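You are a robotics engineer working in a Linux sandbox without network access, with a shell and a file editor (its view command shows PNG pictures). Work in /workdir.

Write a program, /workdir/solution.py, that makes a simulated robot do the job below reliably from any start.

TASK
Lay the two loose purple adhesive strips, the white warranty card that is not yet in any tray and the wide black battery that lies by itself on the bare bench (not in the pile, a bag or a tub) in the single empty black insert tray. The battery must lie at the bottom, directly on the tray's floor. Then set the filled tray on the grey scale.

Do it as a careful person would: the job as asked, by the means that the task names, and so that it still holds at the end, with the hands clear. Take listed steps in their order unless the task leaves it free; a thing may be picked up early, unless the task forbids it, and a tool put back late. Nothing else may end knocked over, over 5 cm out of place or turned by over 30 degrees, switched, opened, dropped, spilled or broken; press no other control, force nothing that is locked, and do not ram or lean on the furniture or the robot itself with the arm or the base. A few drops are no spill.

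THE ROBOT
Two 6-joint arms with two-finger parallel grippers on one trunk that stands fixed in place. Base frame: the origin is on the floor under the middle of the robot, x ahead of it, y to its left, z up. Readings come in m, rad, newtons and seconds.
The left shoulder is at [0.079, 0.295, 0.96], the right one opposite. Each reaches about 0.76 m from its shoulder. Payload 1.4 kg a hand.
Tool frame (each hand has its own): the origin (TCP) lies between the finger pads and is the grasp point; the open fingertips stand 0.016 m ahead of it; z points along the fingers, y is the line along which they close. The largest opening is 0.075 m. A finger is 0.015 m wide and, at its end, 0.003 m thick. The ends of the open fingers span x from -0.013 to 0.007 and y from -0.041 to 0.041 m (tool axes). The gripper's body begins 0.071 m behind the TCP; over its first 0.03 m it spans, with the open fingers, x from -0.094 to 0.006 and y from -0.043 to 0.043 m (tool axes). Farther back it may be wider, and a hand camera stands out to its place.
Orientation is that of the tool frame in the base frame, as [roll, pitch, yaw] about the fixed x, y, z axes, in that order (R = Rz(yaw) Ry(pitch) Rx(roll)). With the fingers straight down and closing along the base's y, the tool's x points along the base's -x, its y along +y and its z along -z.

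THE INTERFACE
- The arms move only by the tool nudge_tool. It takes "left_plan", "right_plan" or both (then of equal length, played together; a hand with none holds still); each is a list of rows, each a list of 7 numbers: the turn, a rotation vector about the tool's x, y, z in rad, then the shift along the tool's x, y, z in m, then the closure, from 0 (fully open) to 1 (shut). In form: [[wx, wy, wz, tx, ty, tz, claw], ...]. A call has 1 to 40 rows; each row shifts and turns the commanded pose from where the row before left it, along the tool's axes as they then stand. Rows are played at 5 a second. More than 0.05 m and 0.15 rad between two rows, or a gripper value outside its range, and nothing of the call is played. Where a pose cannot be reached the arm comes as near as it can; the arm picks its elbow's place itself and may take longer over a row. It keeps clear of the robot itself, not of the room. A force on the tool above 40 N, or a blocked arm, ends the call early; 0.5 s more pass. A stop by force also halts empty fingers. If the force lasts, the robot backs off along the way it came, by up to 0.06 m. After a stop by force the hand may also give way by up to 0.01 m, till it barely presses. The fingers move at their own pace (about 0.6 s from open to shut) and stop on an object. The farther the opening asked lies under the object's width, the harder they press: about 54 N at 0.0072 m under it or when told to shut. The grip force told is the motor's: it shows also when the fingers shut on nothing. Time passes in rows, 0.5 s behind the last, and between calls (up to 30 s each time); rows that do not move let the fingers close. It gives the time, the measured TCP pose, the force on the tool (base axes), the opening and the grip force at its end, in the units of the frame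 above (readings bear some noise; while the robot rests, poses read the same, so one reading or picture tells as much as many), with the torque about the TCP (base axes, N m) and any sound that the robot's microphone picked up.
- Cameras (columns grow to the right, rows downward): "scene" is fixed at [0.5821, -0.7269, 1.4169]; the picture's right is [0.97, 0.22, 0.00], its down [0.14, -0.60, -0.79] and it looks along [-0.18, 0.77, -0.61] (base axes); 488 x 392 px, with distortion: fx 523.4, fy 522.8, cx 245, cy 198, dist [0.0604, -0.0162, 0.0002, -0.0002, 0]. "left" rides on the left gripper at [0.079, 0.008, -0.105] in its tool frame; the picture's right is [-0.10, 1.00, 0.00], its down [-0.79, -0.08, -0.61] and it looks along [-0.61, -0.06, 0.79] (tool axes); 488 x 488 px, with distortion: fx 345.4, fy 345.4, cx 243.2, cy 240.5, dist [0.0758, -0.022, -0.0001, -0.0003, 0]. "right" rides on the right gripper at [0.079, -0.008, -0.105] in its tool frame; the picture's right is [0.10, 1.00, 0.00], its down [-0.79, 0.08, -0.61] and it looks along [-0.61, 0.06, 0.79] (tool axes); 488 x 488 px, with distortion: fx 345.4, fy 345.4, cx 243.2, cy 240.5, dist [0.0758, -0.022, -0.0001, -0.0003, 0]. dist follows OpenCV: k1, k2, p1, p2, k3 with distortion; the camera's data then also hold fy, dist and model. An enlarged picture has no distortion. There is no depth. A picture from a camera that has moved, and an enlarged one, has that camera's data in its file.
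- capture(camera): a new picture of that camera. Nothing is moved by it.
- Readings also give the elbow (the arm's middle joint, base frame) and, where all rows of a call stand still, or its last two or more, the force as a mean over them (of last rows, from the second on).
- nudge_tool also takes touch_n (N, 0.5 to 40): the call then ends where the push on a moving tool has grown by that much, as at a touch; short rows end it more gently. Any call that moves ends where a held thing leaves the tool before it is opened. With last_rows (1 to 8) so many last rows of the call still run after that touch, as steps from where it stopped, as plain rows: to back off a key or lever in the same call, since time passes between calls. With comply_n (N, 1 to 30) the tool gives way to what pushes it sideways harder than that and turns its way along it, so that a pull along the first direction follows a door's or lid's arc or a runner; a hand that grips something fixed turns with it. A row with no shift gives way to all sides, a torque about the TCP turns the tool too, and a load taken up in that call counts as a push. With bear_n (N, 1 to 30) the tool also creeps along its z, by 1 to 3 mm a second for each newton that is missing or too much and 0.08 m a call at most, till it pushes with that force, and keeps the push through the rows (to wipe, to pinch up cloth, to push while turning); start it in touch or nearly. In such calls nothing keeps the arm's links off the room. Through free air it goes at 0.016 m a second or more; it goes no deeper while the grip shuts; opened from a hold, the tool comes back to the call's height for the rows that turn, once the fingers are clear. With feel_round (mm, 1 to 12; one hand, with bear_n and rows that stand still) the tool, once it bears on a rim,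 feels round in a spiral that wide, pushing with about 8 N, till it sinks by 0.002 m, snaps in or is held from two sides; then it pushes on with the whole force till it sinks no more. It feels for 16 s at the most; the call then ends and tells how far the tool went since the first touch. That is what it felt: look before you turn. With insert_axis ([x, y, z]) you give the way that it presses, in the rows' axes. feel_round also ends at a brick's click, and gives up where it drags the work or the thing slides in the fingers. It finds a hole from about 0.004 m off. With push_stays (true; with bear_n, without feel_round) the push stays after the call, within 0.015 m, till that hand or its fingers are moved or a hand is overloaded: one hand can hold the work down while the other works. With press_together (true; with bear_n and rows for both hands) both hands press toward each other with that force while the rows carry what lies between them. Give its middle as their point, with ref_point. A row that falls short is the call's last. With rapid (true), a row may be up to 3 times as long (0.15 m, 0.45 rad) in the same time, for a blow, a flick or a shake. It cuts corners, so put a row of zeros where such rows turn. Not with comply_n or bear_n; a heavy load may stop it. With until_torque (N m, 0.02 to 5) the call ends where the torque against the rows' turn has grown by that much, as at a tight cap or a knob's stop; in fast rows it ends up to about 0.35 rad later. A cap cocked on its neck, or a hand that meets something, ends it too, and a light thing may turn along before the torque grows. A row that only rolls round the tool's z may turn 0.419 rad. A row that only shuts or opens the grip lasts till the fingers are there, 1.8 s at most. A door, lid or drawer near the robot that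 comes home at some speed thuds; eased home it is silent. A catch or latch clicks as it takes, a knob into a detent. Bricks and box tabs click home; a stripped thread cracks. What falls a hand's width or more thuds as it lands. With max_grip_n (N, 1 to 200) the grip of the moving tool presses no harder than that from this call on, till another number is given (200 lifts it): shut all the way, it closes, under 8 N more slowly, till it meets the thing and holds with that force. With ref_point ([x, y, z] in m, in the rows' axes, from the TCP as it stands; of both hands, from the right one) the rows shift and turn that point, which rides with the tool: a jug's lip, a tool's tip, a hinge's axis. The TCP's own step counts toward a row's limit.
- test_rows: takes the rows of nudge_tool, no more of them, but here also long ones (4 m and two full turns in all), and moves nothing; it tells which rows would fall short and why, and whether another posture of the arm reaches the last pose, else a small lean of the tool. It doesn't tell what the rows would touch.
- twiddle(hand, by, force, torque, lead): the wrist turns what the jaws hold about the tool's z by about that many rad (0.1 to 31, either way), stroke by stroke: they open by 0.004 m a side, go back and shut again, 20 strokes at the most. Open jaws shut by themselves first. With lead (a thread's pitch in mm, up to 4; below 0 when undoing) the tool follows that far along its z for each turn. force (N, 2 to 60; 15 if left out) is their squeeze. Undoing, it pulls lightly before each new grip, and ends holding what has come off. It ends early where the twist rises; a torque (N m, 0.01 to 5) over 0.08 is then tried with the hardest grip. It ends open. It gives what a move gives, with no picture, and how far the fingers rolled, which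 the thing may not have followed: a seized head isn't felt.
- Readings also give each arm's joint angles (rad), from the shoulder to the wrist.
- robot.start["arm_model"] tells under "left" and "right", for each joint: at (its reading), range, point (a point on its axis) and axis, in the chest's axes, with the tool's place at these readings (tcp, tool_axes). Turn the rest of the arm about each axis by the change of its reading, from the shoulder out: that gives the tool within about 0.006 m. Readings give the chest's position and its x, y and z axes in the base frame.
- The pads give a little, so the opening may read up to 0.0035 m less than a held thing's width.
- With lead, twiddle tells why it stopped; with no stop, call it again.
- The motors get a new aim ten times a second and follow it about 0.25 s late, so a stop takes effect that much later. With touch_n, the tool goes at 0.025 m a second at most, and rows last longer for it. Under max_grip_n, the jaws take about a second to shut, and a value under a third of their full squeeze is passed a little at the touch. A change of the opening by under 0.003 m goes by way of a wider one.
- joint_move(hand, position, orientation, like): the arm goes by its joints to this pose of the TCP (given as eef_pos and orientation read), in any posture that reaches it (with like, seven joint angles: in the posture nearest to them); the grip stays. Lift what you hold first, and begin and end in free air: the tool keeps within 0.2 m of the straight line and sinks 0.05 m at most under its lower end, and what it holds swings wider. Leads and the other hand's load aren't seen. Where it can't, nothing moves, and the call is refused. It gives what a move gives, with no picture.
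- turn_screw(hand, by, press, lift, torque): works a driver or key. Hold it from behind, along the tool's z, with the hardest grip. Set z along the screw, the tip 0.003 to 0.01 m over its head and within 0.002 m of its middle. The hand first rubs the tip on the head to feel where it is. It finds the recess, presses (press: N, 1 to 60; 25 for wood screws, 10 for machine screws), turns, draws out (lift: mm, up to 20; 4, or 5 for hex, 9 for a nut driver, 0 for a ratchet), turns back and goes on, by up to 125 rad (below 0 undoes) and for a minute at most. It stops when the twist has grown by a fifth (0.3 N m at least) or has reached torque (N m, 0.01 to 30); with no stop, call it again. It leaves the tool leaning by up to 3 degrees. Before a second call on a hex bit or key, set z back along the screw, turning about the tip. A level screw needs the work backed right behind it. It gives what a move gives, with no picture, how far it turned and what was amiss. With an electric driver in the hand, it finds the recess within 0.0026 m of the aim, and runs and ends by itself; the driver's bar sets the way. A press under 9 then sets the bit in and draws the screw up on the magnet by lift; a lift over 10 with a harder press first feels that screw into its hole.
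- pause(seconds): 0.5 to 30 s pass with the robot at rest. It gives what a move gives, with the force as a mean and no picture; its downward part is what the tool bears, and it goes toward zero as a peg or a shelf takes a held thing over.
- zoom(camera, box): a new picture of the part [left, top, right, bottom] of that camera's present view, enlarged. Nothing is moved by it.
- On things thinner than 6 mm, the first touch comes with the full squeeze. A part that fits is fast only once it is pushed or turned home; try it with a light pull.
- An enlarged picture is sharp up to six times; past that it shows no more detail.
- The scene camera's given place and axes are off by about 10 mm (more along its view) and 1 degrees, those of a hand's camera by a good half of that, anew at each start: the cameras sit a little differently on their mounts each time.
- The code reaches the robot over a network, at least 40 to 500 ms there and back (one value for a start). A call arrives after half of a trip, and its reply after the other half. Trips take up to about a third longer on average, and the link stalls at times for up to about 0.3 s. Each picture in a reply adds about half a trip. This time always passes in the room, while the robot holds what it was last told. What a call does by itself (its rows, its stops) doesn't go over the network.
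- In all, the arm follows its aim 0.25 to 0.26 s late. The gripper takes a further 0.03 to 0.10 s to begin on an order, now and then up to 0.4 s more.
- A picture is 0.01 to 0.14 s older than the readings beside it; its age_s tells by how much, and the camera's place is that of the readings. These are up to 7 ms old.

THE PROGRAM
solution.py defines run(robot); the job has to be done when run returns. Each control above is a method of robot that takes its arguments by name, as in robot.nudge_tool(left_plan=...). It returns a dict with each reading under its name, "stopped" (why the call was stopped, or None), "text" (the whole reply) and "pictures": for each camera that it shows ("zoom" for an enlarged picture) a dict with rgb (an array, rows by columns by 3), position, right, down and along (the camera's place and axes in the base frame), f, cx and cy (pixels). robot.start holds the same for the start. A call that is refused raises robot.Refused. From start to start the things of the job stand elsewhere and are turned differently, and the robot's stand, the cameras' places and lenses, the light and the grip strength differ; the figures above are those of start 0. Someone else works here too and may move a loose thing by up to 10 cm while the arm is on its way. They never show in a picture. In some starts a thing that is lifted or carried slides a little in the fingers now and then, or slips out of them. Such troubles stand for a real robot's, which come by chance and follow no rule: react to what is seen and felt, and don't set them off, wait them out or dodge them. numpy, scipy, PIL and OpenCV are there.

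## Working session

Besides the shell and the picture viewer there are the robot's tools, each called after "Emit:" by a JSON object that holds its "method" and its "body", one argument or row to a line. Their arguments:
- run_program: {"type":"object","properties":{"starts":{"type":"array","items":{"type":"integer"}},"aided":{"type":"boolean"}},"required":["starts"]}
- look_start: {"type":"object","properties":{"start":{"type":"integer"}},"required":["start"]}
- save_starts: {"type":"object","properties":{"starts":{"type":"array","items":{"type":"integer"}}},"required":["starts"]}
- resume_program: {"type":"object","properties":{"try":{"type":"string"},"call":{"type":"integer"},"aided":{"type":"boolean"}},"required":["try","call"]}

Start 0 reads:
time_s: 0.0
left_eef_pos: [0.3324, 0.2128, 0.9687]
left_orientation: [-3.135, 0.002, 3.141]
left_contact_force: [-0.4, 0.4, 0.0]
left_moment: [-0.02, 0.0, 0.0]
left_opening: 0.075
left_grasp_force: 0.2
left_joint angles: [0.265, 0.211, 0.0, 1.637, 1.29, 1.566, 0.267]
left_elbow: [0.1342, 0.2818, 1.2154]
right_eef_pos: [0.2714, -0.4482, 0.9618]
right_orientation: [-3.134, -0.012, -3.141]
right_contact_force: [-0.3, 0.4, 0.1]
right_moment: [0.01, 0.04, 0.02]
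right_opening: 0.075
right_grasp_force: 0.0
right_joint angles: [-0.518, 0.098, 0.0, 1.798, 1.253, 1.585, -0.52]
right_elbow: [0.0984, -0.3207, 1.2228]
chest position: [0.0, 0.0002, 0.96]
chest axes: [[1.0, 0.0, 0.0], [0.0, 1.0, 0.0], [0.0, 0.0, 1.0]]
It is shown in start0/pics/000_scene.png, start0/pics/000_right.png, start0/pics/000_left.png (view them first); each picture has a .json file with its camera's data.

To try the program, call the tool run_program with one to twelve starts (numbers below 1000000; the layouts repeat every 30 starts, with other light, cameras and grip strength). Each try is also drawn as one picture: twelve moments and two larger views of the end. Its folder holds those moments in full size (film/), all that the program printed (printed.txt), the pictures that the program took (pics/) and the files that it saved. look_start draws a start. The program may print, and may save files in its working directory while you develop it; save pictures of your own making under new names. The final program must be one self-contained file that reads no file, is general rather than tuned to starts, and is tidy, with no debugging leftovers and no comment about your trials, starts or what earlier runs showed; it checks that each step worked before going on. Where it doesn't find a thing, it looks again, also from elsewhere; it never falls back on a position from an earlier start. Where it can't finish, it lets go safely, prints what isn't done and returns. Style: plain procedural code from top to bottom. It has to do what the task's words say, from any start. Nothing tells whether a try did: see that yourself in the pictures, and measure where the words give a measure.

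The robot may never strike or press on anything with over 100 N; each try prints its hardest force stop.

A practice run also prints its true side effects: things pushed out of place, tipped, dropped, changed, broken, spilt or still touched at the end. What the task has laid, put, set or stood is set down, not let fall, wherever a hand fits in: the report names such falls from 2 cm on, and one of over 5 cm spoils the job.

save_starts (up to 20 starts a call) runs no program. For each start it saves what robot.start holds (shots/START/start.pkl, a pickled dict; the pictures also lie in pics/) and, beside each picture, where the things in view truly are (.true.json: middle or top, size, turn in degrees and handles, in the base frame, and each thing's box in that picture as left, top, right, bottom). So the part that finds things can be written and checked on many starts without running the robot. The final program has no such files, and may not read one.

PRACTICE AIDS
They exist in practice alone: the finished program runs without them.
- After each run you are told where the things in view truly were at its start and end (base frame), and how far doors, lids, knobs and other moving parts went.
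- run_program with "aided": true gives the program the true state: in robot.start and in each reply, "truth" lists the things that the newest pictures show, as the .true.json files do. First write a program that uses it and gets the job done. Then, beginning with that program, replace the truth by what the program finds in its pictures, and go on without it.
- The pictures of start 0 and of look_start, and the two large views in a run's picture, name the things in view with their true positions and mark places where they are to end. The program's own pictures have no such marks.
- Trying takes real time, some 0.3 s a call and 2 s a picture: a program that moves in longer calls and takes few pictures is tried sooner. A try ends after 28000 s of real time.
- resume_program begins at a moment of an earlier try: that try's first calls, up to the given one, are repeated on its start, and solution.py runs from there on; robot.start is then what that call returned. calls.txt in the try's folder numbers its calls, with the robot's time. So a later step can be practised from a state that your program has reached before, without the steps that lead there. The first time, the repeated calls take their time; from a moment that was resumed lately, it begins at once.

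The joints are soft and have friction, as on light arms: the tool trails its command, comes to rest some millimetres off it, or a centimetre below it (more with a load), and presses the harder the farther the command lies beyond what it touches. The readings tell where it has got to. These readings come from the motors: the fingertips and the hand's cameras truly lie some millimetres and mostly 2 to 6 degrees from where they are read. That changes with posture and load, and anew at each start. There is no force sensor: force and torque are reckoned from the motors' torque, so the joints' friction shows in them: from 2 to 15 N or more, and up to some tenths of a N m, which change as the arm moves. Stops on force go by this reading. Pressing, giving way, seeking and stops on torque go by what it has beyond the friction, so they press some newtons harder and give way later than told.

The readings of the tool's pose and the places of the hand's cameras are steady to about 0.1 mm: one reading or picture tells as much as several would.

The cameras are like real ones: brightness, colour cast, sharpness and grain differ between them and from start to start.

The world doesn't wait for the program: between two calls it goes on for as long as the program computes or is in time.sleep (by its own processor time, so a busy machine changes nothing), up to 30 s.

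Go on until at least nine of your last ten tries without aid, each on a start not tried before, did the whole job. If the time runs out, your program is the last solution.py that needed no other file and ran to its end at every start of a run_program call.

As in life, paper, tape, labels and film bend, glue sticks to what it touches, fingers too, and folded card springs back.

```bash
cd /workdir; ls -laR . | head -50; cat start0/pics/*.json; nproc; free -g; python3 -V; pip list 2>/dev/null
```

```text
.:
total 16
drwxr-xr-x  4 agent agent 4096 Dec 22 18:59 .
drwxr-xr-x 22 root  root  4096 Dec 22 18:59 ..
drwxr-xr-x  2 agent agent 4096 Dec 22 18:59 pics
drwxr-xr-x  3 agent agent 4096 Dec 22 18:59 start0

./pics:
total 8
drwxr-xr-x 2 agent agent 4096 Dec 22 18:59 .
drwxr-xr-x 4 agent agent 4096 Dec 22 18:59 ..

./start0:
total 12
drwxr-xr-x 3 agent agent 4096 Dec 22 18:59 .
drwxr-xr-x 4 agent agent 4096 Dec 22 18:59 ..
drwxr-xr-x 2 agent agent 4096 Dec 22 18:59 pics

./start0/pics:
total 896
drwxr-xr-x 2 agent agent   4096 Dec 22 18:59 .
drwxr-xr-x 3 agent agent   4096 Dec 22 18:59 ..
-rw-r--r-- 1 agent agent    276 Jan  1  1970 000_left.json
-rw-r--r-- 1 agent agent 318958 Jan  1  1970 000_left.png
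-rw-r--r-- 1 agent agent    278 Jan  1  1970 000_right.json
-rw-r--r-- 1 agent agent 268053 Jan  1  1970 000_right.png
-rw-r--r-- 1 agent agent    276 Jan  1  1970 000_scene.json
-rw-r--r-- 1 agent agent 306740 Jan  1  1970 000_scene.png
{"position": [0.2526, 0.2215, 1.0716], "right": [0.0968, 0.9953, -0.0072], "down": [0.7864, -0.072, 0.6136], "along": [0.6102, -0.065, -0.7896], "f": 345.4, "cx": 243.2, "cy": 240.5, "fy": 345.4, "dist": [0.0758, -0.022, -0.0001, -0.0003, 0], "model": "radial", "age_s": 0.11}{"position": [0.1935, -0.4559, 1.0678], "right": [-0.098, 0.9951, -0.0068], "down": [0.7953, 0.0824, 0.6006], "along": [0.5983, 0.0535, -0.7995], "f": 345.4, "cx": 243.2, "cy": 240.5, "fy": 345.4, "dist": [0.0758, -0.022, -0.0001, -0.0003, 0], "model": "radial", "age_s": 0.097}{"position": [0.5821, -0.7269, 1.4169], "right": [0.9748, 0.2231, 0.0], "down": [0.1365, -0.5965, -0.7909], "along": [-0.1764, 0.771, -0.6119], "f": 523.4, "cx": 245.0, "cy": 198.0, "fy": 522.8, "dist": [0.0604, -0.0162, 0.0002, -0.0002, 0], "model": "radial", "age_s": 0.113}2
               total        used        free      shared  buff/cache   available
Mem:               3           0           3           0           0           3
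Swap:              0           0           0
Python 3.13.15
```

View /workdir/start0/pics/000_scene.png

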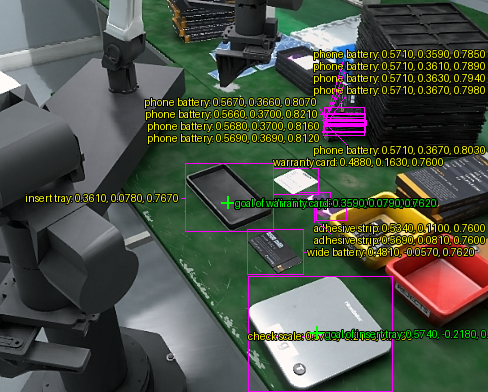

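View /workdir/start0/pics/000_right.png

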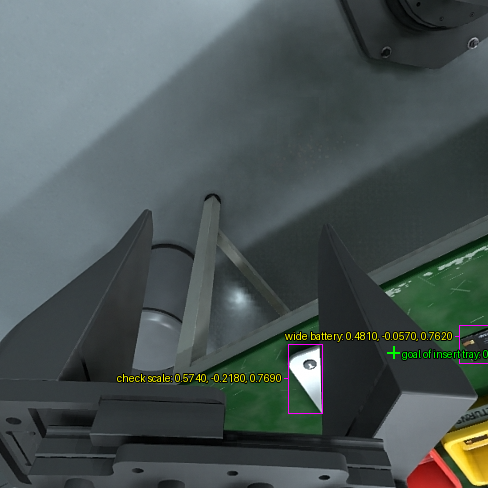

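View /workdir/start0/pics/000_left.png

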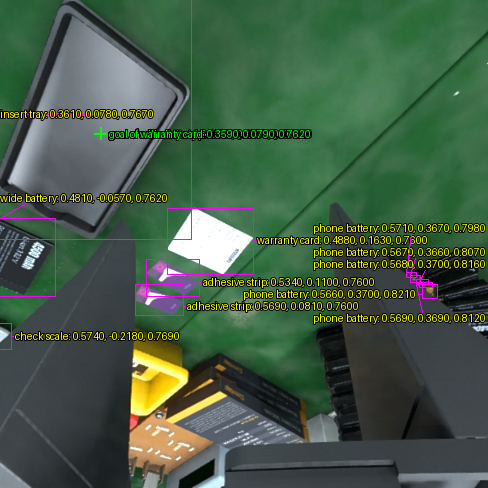

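Emit:
{"method": "save_starts", "body": {
  "starts": [0,1,2,3,4,5,6,7,8,9,10,11,12,13,14,15,16,17,18,19]
}}

```text
shots/0: start.pkl, pics/000_scene.true.json, pics/000_right.true.json, pics/000_left.true.json
shots/1: start.pkl, pics/000_scene.true.json, pics/000_right.true.json, pics/000_left.true.json
shots/2: start.pkl, pics/000_scene.true.json, pics/000_right.true.json, pics/000_left.true.json
shots/3: start.pkl, pics/000_scene.true.json, pics/000_right.true.json, pics/000_left.true.json
shots/4: start.pkl, pics/000_scene.true.json, pics/000_right.true.json, pics/000_left.true.json
shots/5: start.pkl, pics/000_scene.true.json, pics/000_right.true.json, pics/000_left.true.json
shots/6: start.pkl, pics/000_scene.true.json, pics/000_right.true.json, pics/000_left.true.json
shots/7: start.pkl, pics/000_scene.true.json, pics/000_right.true.json, pics/000_left.true.json
shots/8: start.pkl, pics/000_scene.true.json, pics/000_right.true.json, pics/000_left.true.json
shots/9: start.pkl, pics/000_scene.true.json, pics/000_right.true.json, pics/000_left.true.json
shots/10: start.pkl, pics/000_scene.true.json, pics/000_right.true.json, pics/000_left.true.json
shots/11: start.pkl, pics/000_scene.true.json, pics/000_right.true.json, pics/000_left.true.json
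shots/12: start.pkl, pics/000_scene.true.json, pics/000_right.true.json, pics/000_left.true.json
shots/13: start.pkl, pics/000_scene.true.json, pics/000_right.true.json, pics/000_left.true.json
shots/14: start.pkl, pics/000_scene.true.json, pics/000_right.true.json, pics/000_left.true.json
shots/15: start.pkl, pics/000_scene.true.json, pics/000_right.true.json, pics/000_left.true.json
shots/16: start.pkl, pics/000_scene.true.json, pics/000_right.true.json, pics/000_left.true.json
shots/17: start.pkl, pics/000_scene.true.json, pics/000_right.true.json, pics/000_left.true.json
shots/18: start.pkl, pics/000_scene.true.json, pics/000_right.true.json, pics/000_left.true.json
shots/19: start.pkl, pics/000_scene.true.json, pics/000_right.true.json, pics/000_left.true.json
```

Emit:
{"method": "look_start", "body": {
  "start": 1
}}

```text
time_s: 0.0
left_eef_pos: [0.3438, 0.1914, 0.9332]
left_orientation: [3.129, -0.012, 3.14]
left_contact_force: [-0.2, 0.4, 0.4]
left_moment: [0.04, 0.01, -0.01]
left_opening: 0.075
left_grasp_force: 0.1
left_joint angles: [0.325, 0.307, 0.0, 1.658, 1.192, 1.578, 0.323]
left_elbow: [0.1559, 0.2705, 1.2151]
right_eef_pos: [0.342, -0.5043, 0.9359]
right_orientation: [-3.129, 0.007, 3.14]
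right_contact_force: [-1.3, 0.2, 0.1]
right_moment: [-0.01, 0.02, -0.04]
right_opening: 0.0748
right_grasp_force: 0.0
right_joint angles: [-0.557, 0.435, 0.0, 1.468, 1.229, 1.578, -0.555]
right_elbow: [0.1701, -0.3699, 1.2003]
chest position: [-0.0002, -0.0001, 0.96]
chest axes: [[1.0, 0.0, 0.0], [0.0, 1.0, 0.0], [0.0, 0.0, 1.0]]
pictures: runs/002_start1/pics/000_scene.png, runs/002_start1/pics/000_right.png, runs/002_start1/pics/000_left.png
```

Emit:
{"method": "save_starts", "body": {
  "starts": [20,21,22,23,24,25,26,27,28,29,30,31,32,33,34,35,36,37,38,39]
}}

```text
shots/20: start.pkl, pics/000_scene.true.json, pics/000_right.true.json, pics/000_left.true.json
shots/21: start.pkl, pics/000_scene.true.json, pics/000_right.true.json, pics/000_left.true.json
shots/22: start.pkl, pics/000_scene.true.json, pics/000_right.true.json, pics/000_left.true.json
shots/23: start.pkl, pics/000_scene.true.json, pics/000_right.true.json, pics/000_left.true.json
shots/24: start.pkl, pics/000_scene.true.json, pics/000_right.true.json, pics/000_left.true.json
shots/25: start.pkl, pics/000_scene.true.json, pics/000_right.true.json, pics/000_left.true.json
shots/26: start.pkl, pics/000_scene.true.json, pics/000_right.true.json, pics/000_left.true.json
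shots/27: start.pkl, pics/000_scene.true.json, pics/000_right.true.json, pics/000_left.true.json
shots/28: start.pkl, pics/000_scene.true.json, pics/000_right.true.json, pics/000_left.true.json
shots/29: start.pkl, pics/000_scene.true.json, pics/000_right.true.json, pics/000_left.true.json
shots/30: start.pkl, pics/000_scene.true.json, pics/000_right.true.json, pics/000_left.true.json
shots/31: start.pkl, pics/000_scene.true.json, pics/000_right.true.json, pics/000_left.true.json
shots/32: start.pkl, pics/000_scene.true.json, pics/000_right.true.json, pics/000_left.true.json
shots/33: start.pkl, pics/000_scene.true.json, pics/000_right.true.json, pics/000_left.true.json
shots/34: start.pkl, pics/000_scene.true.json, pics/000_right.true.json, pics/000_left.true.json
shots/35: start.pkl, pics/000_scene.true.json, pics/000_right.true.json, pics/000_left.true.json
shots/36: start.pkl, pics/000_scene.true.json, pics/000_right.true.json, pics/000_left.true.json
shots/37: start.pkl, pics/000_scene.true.json, pics/000_right.true.json, pics/000_left.true.json
shots/38: start.pkl, pics/000_scene.true.json, pics/000_right.true.json, pics/000_left.true.json
shots/39: start.pkl, pics/000_scene.true.json, pics/000_right.true.json, pics/000_left.true.json
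```

```bash
cd /workdir; cat shots/0/pics/000_scene.true.json; echo; cat shots/0/pics/000_left.true.json; python3 -c "
import pickle
s=pickle.load(open('shots/0/start.pkl','rb'))
for k,v in s.items():
    if k=='pictures':
        for c,p in v.items(): print(c,{a:(b if a!='rgb' else b.shape) for a,b in p.items()})
    else: print(k,repr(v))
"; python3 -c "
import numpy, scipy, cv2, PIL; print(numpy.__version__, scipy.__version__, cv2.__version__, PIL.__version__)
import importlib
for m in ['torch','sklearn','skimage','matplotlib','mujoco','numba']:
    try: importlib.import_module(m); print(m,'ok')
    except Exception as e: print(m,'no')
"; which gcc g++ cc
```

```text
{"time_s": 0.0, "things": [{"name": "wide battery", "centre": [0.481, -0.057, 0.762], "size": [0.098, 0.056, 0.004], "yaw": -45.0, "tilt": 0, "foot_top_z": [0.76, 0.764], "box": [247, 229, 303, 274]}, {"name": "insert", "top": [0.359, 0.079, 0.762], "size": [0.166, 0.083], "yaw": -45.0}, {"name": "adhesive strip", "centre": [0.534, 0.11, 0.76], "corners": [[0.546, 0.139, 0.76], [0.503, 0.104, 0.76], [0.522, 0.08, 0.76], [0.565, 0.116, 0.76]], "top_z": 0.76, "own_corners": [[0.503, 0.104, 0.76], [0.522, 0.08, 0.76], [0.565, 0.116, 0.76], [0.546, 0.139, 0.76]], "lies_open": 1.0, "box": [299, 192, 330, 207]}, {"name": "adhesive strip", "centre": [0.569, 0.081, 0.76], "corners": [[0.599, 0.093, 0.76], [0.576, 0.112, 0.76], [0.54, 0.07, 0.76], [0.562, 0.05, 0.76]], "top_z": 0.76, "own_corners": [[0.54, 0.07, 0.76], [0.562, 0.05, 0.76], [0.599, 0.093, 0.76], [0.576, 0.112, 0.76]], "lies_open": 1.0, "box": [316, 201, 346, 220]}, {"name": "warranty card", "centre": [0.488, 0.163, 0.76], "corners": [[0.536, 0.17, 0.76], [0.487, 0.211, 0.76], [0.44, 0.156, 0.76], [0.489, 0.114, 0.76]], "top_z": 0.76, "own_corners":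 [[0.44, 0.156, 0.76], [0.489, 0.114, 0.76], [0.536, 0.17, 0.76], [0.487, 0.211, 0.76]], "lies_open": 1.0, "box": [273, 168, 318, 194]}, {"name": "insert tray", "centre": [0.361, 0.078, 0.767], "size": [0.187, 0.1, 0.014], "yaw": -45.0, "tilt": 0, "foot_top_z": [0.76, 0.773], "box": [185, 163, 273, 231]}, {"name": "check scale", "centre": [0.574, -0.218, 0.769], "size": [0.16, 0.17, 0.018], "yaw": -52.0, "tilt": 0, "foot_top_z": [0.76, 0.778], "box": [248, 276, 392, 391]}, {"name": "phone battery", "centre": [0.566, 0.37, 0.821], "size": [0.088, 0.037, 0.005], "yaw": -173.0, "tilt": 0, "foot_top_z": [0.819, 0.823], "box": [324, 107, 364, 117]}, {"name": "phone battery", "centre": [0.568, 0.37, 0.816], "size": [0.088, 0.037, 0.005], "yaw": -170.0, "tilt": 0, "foot_top_z": [0.814, 0.819], "box": [326, 113, 365, 119]}, {"name": "phone battery", "centre": [0.567, 0.366, 0.807], "size": [0.088, 0.037, 0.005], "yaw": -165.0, "tilt": 0, "foot_top_z": [0.805, 0.809], "box": [323, 114, 364, 123]}, {"name": "phone battery", "centre": [0.569, 0.369, 0.812], "size": [0.088, 0.037, 0.005], "yaw": -169.0, "tilt": 0, "foot_top_z": [0.809, 0.814], "box": [326, 117, 365, 121]}, {"name": "phone battery", "centre": [0.571, 0.367, 0.803], "size": [0.088, 0.037, 0.005], "yaw": -164.0, "tilt": 0, "foot_top_z": [0.8, 0.805], "box": [327, 120, 366, 125]}, {"name": "phone battery", "centre": [0.571, 0.367, 0.798], "size": [0.088, 0.037, 0.005], "yaw": -163.0, "tilt": 0, "foot_top_z": [0.796, 0.8], "box": [326, 123, 365, 126]}, {"name": "phone battery", "centre": [0.571, 0.363, 0.794], "size": [0.088, 0.037, 0.005], "yaw": -156.0, "tilt": 0, "foot_top_z": [0.791, 0.796], "box": [324, 121, 365, 131]}, {"name": "phone battery", "centre": [0.571, 0.361, 0.789], "size": [0.088, 0.037, 0.005], "yaw":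 -157.0, "tilt": 0, "foot_top_z": [0.787, 0.791], "box": [324, 124, 365, 132]}, {"name": "phone battery", "centre": [0.571, 0.359, 0.785], "size": [0.088, 0.037, 0.005], "yaw": -157.0, "tilt": 0, "foot_top_z": [0.782, 0.787], "box": [323, 126, 364, 135]}]}
{"time_s": 0.0, "things": [{"name": "wide battery", "centre": [0.481, -0.057, 0.762], "size": [0.098, 0.056, 0.004], "yaw": -45.0, "tilt": 0, "foot_top_z": [0.76, 0.764], "box": [-7, 218, 55, 296]}, {"name": "insert", "top": [0.359, 0.079, 0.762], "size": [0.166, 0.083], "yaw": -45.0}, {"name": "adhesive strip", "centre": [0.534, 0.11, 0.76], "corners": [[0.546, 0.139, 0.76], [0.503, 0.104, 0.76], [0.522, 0.08, 0.76], [0.565, 0.116, 0.76]], "top_z": 0.76, "own_corners": [[0.503, 0.104, 0.76], [0.522, 0.08, 0.76], [0.565, 0.116, 0.76], [0.546, 0.139, 0.76]], "lies_open": 1.0, "box": [146, 259, 199, 296]}, {"name": "adhesive strip", "centre": [0.569, 0.081, 0.76], "corners": [[0.599, 0.093, 0.76], [0.576, 0.112, 0.76], [0.54, 0.07, 0.76], [0.562, 0.05, 0.76]], "top_z": 0.76, "own_corners": [[0.54, 0.07, 0.76], [0.562, 0.05, 0.76], [0.599, 0.093, 0.76], [0.576, 0.112, 0.76]], "lies_open": 1.0, "box": [135, 284, 183, 315]}, {"name": "warranty card", "centre": [0.488, 0.163, 0.76], "corners": [[0.536, 0.17, 0.76], [0.487, 0.211, 0.76], [0.44, 0.156, 0.76], [0.489, 0.114, 0.76]], "top_z": 0.76, "own_corners": [[0.44, 0.156, 0.76], [0.489, 0.114, 0.76], [0.536, 0.17, 0.76], [0.487, 0.211, 0.76]], "lies_open": 1.0, "box": [167, 208, 253, 274]}, {"name": "insert tray", "centre": [0.361, 0.078, 0.767], "size": [0.187, 0.1, 0.014], "yaw": -45.0, "tilt": 0, "foot_top_z": [0.76, 0.773], "box": [-12, -6, 191, 239]}, {"name": "check scale", "centre": [0.574, -0.218, 0.769], "size": [0.16, 0.17, 0.018], "yaw": -52.0, "tilt": 0, "foot_top_z":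 [0.76, 0.778], "box": [-8, 323, 11, 349]}, {"name": "phone battery", "centre": [0.566, 0.37, 0.821], "size": [0.088, 0.037, 0.005], "yaw": -173.0, "tilt": 0, "foot_top_z": [0.819, 0.823], "box": [422, 284, 437, 298]}, {"name": "phone battery", "centre": [0.568, 0.37, 0.816], "size": [0.088, 0.037, 0.005], "yaw": -170.0, "tilt": 0, "foot_top_z": [0.814, 0.819], "box": [419, 282, 432, 287]}, {"name": "phone battery", "centre": [0.567, 0.366, 0.807], "size": [0.088, 0.037, 0.005], "yaw": -165.0, "tilt": 0, "foot_top_z": [0.805, 0.809], "box": [410, 275, 420, 282]}, {"name": "phone battery", "centre": [0.569, 0.369, 0.812], "size": [0.088, 0.037, 0.005], "yaw": -169.0, "tilt": 0, "foot_top_z": [0.809, 0.814], "box": [416, 279, 428, 284]}, {"name": "phone battery", "centre": [0.571, 0.367, 0.803], "size": [0.088, 0.037, 0.005], "yaw": -164.0, "tilt": 0, "foot_top_z": [0.8, 0.805]}, {"name": "phone battery", "centre": [0.571, 0.367, 0.798], "size": [0.088, 0.037, 0.005], "yaw": -163.0, "tilt": 0, "foot_top_z": [0.796, 0.8], "box": [406, 272, 416, 277]}, {"name": "phone battery", "centre": [0.571, 0.363, 0.794], "size": [0.088, 0.037, 0.005], "yaw": -156.0, "tilt": 0, "foot_top_z": [0.791, 0.796]}, {"name": "phone battery", "centre": [0.571, 0.361, 0.789], "size": [0.088, 0.037, 0.005], "yaw": -157.0, "tilt": 0, "foot_top_z": [0.787, 0.791]}, {"name": "phone battery", "centre": [0.571, 0.359, 0.785], "size": [0.088, 0.037, 0.005], "yaw": -157.0, "tilt": 0, "foot_top_z": [0.782, 0.787]}]}stopped None
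text 'time_s: 0.0\nleft_eef_pos: [0.3324, 0.2128, 0.9687]\nleft_orientation: [-3.135, 0.002, 3.141]\nleft_contact_force: [-0.4, 0.4, 0.0]\nleft_moment: [-0.02, 0.0, 0.0]\nleft_opening: 0.075\nleft_grasp_force: 0.2\nleft_joint angles: [0.265, 0.211, 0.0, 1.637, 1.29, 1.566, 0.267]\nleft_elbow: [0.1342, 0.2818, 1.2154]\nright_eef_pos: [0.2714, -0.4482, 0.9618]\nright_orientation: [-3.134, -0.012, -3.141]\nright_contact_force: [-0.3, 0.4, 0.1]\nright_moment: [0.01, 0.04, 0.02]\nright_opening: 0.075\nright_grasp_force: 0.0\nright_joint angles: [-0.518, 0.098, 0.0, 1.798, 1.253, 1.585, -0.52]\nright_elbow: [0.0984, -0.3207, 1.2228]\nchest position: [0.0, 0.0002, 0.96]\nchest axes: [[1.0, 0.0, 0.0], [0.0, 1.0, 0.0], [0.0, 0.0, 1.0]]'
time_s 0.0
left_eef_pos [0.3324, 0.2128, 0.9687]
left_orientation [-3.135, 0.002, 3.141]
left_contact_force [-0.4, 0.4, 0.0]
left_moment [-0.02, 0.0, 0.0]
left_opening 0.075
left_grasp_force 0.2
left_joint angles [0.265, 0.211, 0.0, 1.637, 1.29, 1.566, 0.267]
left_elbow [0.1342, 0.2818, 1.2154]
right_eef_pos [0.2714, -0.4482, 0.9618]
right_orientation [-3.134, -0.012, -3.141]
right_contact_force [-0.3, 0.4, 0.1]
right_moment [0.01, 0.04, 0.02]
right_opening 0.075
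right_grasp_force 0.0
right_joint angles [-0.518, 0.098, 0.0, 1.798, 1.253, 1.585, -0.52]
right_elbow [0.0984, -0.3207, 1.2228]
chest position [0.0, 0.0002, 0.96]
chest axes [[1.0, 0.0, 0.0], [0.0, 1.0, 0.0], [0.0, 0.0, 1.0]]
scene {'position': array([ 0.5821, -0.7269,  1.4169]), 'right': array([0.9748, 0.2231, 0.    ]), 'down': array([ 0.1365, -0.5965, -0.7909]), 'along': array([-0.1764,  0.771 , -0.6119]), 'f': 523.4, 'cx': 245.0, 'cy': 198.0, 'fy': 522.8, 'dist': array([ 0.0604, -0.0162,  0.0002, -0.0002,  0.    ]), 'model': 'radial', 'age_s': 0.113, 'rgb': (392, 488, 3)}
right {'position': array([ 0.1935, -0.4559,  1.0678]), 'right': array([-0.098 ,  0.9951, -0.0068]), 'down': array([0.7953, 0.0824, 0.6006]), 'along': array([ 0.5983,  0.0535, -0.7995]), 'f': 345.4, 'cx': 243.2, 'cy': 240.5, 'fy': 345.4, 'dist': array([ 0.0758, -0.022 , -0.0001, -0.0003,  0.    ]), 'model': 'radial', 'age_s': 0.097, 'rgb': (488, 488, 3)}
left {'position': array([0.2526, 0.2215, 1.0716]), 'right': array([ 0.0968,  0.9953, -0.0072]), 'down': array([ 0.7864, -0.072 ,  0.6136]), 'along': array([ 0.6102, -0.065 , -0.7896]), 'f': 345.4, 'cx': 243.2, 'cy': 240.5, 'fy': 345.4, 'dist': array([ 0.0758, -0.022 , -0.0001, -0.0003,  0.    ]), 'model': 'radial', 'age_s': 0.11, 'rgb': (488, 488, 3)}
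arm_model {'left': {'at': [0.26599, 0.21066, 0.0, 1.63729, 1.2905, 1.56469, 0.26651], 'range': [[-2.58309, 3.01942], [-1.53589, 2.05949], [0.0, 0.0], [0.03491, 3.05433], [-1.53589, 1.53589], [0.03491, 3.10669], [-2.05949, 2.05949]], 'point': [[0.06, 0.3, -0.0409], [0.0793, 0.2947, 0.0], [0.0793, 0.2947, 0.0], [0.1325, 0.2802, 0.2582], [0.3757, 0.214, 0.2489], [0.4141, 0.2035, 0.175], [0.376, 0.2137, 0.1396]], 'axis': [[0.0, 0.0, -1.0], [0.2628, 0.9648, 0.0], [0.0, 0.0, 0.0], [0.2628, 0.9648, 0.0], [0.2628, 0.9648, 0.0], [0.9648, -0.2628, 0.0033], [-0.0016, 0.0067, 1.0]], 'slides': [False, False, False, False, False, False, False], 'tcp': [0.3323, 0.2128, 0.0085], 'tool_axes': [[-1.0, -0.0005, -0.0016], [-0.0005, 1.0, -0.0067], [0.0016, -0.0067, -1.0]]}, 'right': {'at': [-0.51889, 0.09739, 0.0, 1.79804, 1.25367, 1.58389, -0.51958], 'range': [[-2.58309, 3.01942], [-1.53589, 2.05949], [0.0, 0.0], [0.03491, 3.05433], [-1.53589, 1.53589], [0.03491, 3.10669], [-2.05949, 2.05949]], 'point': [[0.06, -0.3, -0.0409], [0.0774, -0.3099, 0.0], [0.0774, -0.3099, 0.0], [0.0997, -0.3226, 0.2627], [0.3179, -0.4473, 0.2414], [0.3517, -0.4666, 0.1671], [0.317, -0.4473, 0.1321]], 'axis': [[0.0, 0.0, 1.0], [0.496, 0.8683, 0.0], [0.0, 0.0, 0.0], [0.496, 0.8683, 0.0], [0.496, 0.8683, 0.0], [-0.8683, 0.496, 0.0075], [-0.0131, -0.0077, -0.9999]], 'slides': [False, False, False, False, False, False, False], 'tcp': [0.2713, -0.4483, 0.0017], 'tool_axes': [[-0.9999, -0.0006, 0.0131], [-0.0007, 1.0, -0.0077], [-0.0131, -0.0077, -0.9999]]}}
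2.3.5 1.16.1 4.12.0 12.3.0
torch no
sklearn no
skimage no
matplotlib no
mujoco ok
numba nowhich: no gcc in (/usr/local/sbin:/usr/local/bin:/usr/sbin:/usr/bin:/sbin:/bin)
which: no g++ in (/usr/local/sbin:/usr/local/bin:/usr/sbin:/usr/bin:/sbin:/bin)
which: no cc in (/usr/local/sbin:/usr/local/bin:/usr/sbin:/usr/bin:/sbin:/bin)
```

```bash
cd /workdir; mkdir -p tools view; cat > tools/sheet.py <<'E'
import pickle,sys,numpy as np,cv2
def sheet(ims,cols,path):
    h=max(i.shape[0] for i in ims); w=max(i.shape[1] for i in ims)
    rows=(len(ims)+cols-1)//cols
    o=np.zeros((rows*h,cols*w,3),np.uint8)
    for k,i in enumerate(ims):
        r,c=divmod(k,cols); o[r*h:r*h+i.shape[0],c*w:c*w+i.shape[1]]=i
    cv2.imwrite(path,o[...,::-1])
if __name__=='__main__':
    for b in range(0,30,12):
        ims=[]
        for s in range(b,min(b+12,40)):
            d=pickle.load(open(f'shots/{s}/start.pkl','rb'))
            im=d['pictures']['scene']['rgb'].copy()
            cv2.putText(im,str(s),(5,20),0,0.7,(255,255,0),2)
            ims.append(im)
        sheet(ims,4,f'view/scene{b}.png')
E
python3 tools/sheet.py
python3 - <<'E'
import json,numpy as np,pickle
for s in range(40):
    T={}
    for c in ['scene','left','right']:
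        for t in json.load(open(f'/workdir/shots/{s}/pics/000_{c}.true.json'))['things']:
            k=(t['name'],tuple(t.get('centre',t.get('top'))))
            T.setdefault(k,(t,[]))[1].append(c[0])
    out=[]
    for (n,c),(t,cs) in T.items():
        if n in('phone battery','insert'): continue
        if 'own_corners' in t:
            o=np.array(t['own_corners']); e1=o[1]-o[0]; e2=o[2]-o[1]
            out.append(f"{n.split()[-1]} {c[0]:.3f},{c[1]:.3f} {np.linalg.norm(e1)*1000:.0f}x{np.linalg.norm(e2)*1000:.0f} y{np.degrees(np.arctan2(e2[1],e2[0])):.0f} z{t['top_z']}")
        else: out.append(f"{n.split()[-1]} {c[0]:.3f},{c[1]:.3f} {[int(round(1000*x)) for x in t['size']]} y{t['yaw']:.0f} z{t['foot_top_z'][0]}")
    d=pickle.load(open(f'/workdir/shots/{s}/start.pkl','rb'))
    print(s,' | '.join(out), d['pictures']['scene']['position'])
E
```

```text
0 battery 0.481,-0.057 [98, 56, 4] y-45 z0.76 | strip 0.534,0.110 31x56 y40 z0.76 | strip 0.569,0.081 30x57 y49 z0.76 | card 0.488,0.163 65x73 y50 z0.76 | tray 0.361,0.078 [187, 100, 14] y-45 z0.76 | scale 0.574,-0.218 [160, 170, 18] y-52 z0.76 [ 0.5821 -0.7269  1.4169]
1 battery 0.481,-0.057 [98, 56, 4] y-45 z0.76 | strip 0.534,0.110 31x56 y40 z0.76 | strip 0.569,0.081 30x57 y49 z0.76 | card 0.488,0.163 65x73 y50 z0.76 | tray 0.361,0.078 [187, 100, 14] y-45 z0.76 | scale 0.552,-0.223 [160, 170, 18] y38 z0.76 [ 0.7856 -0.636   1.3911]Traceback (most recent call last):
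  File "<stdin>", line 14, in <module>
KeyError: 'size'
```

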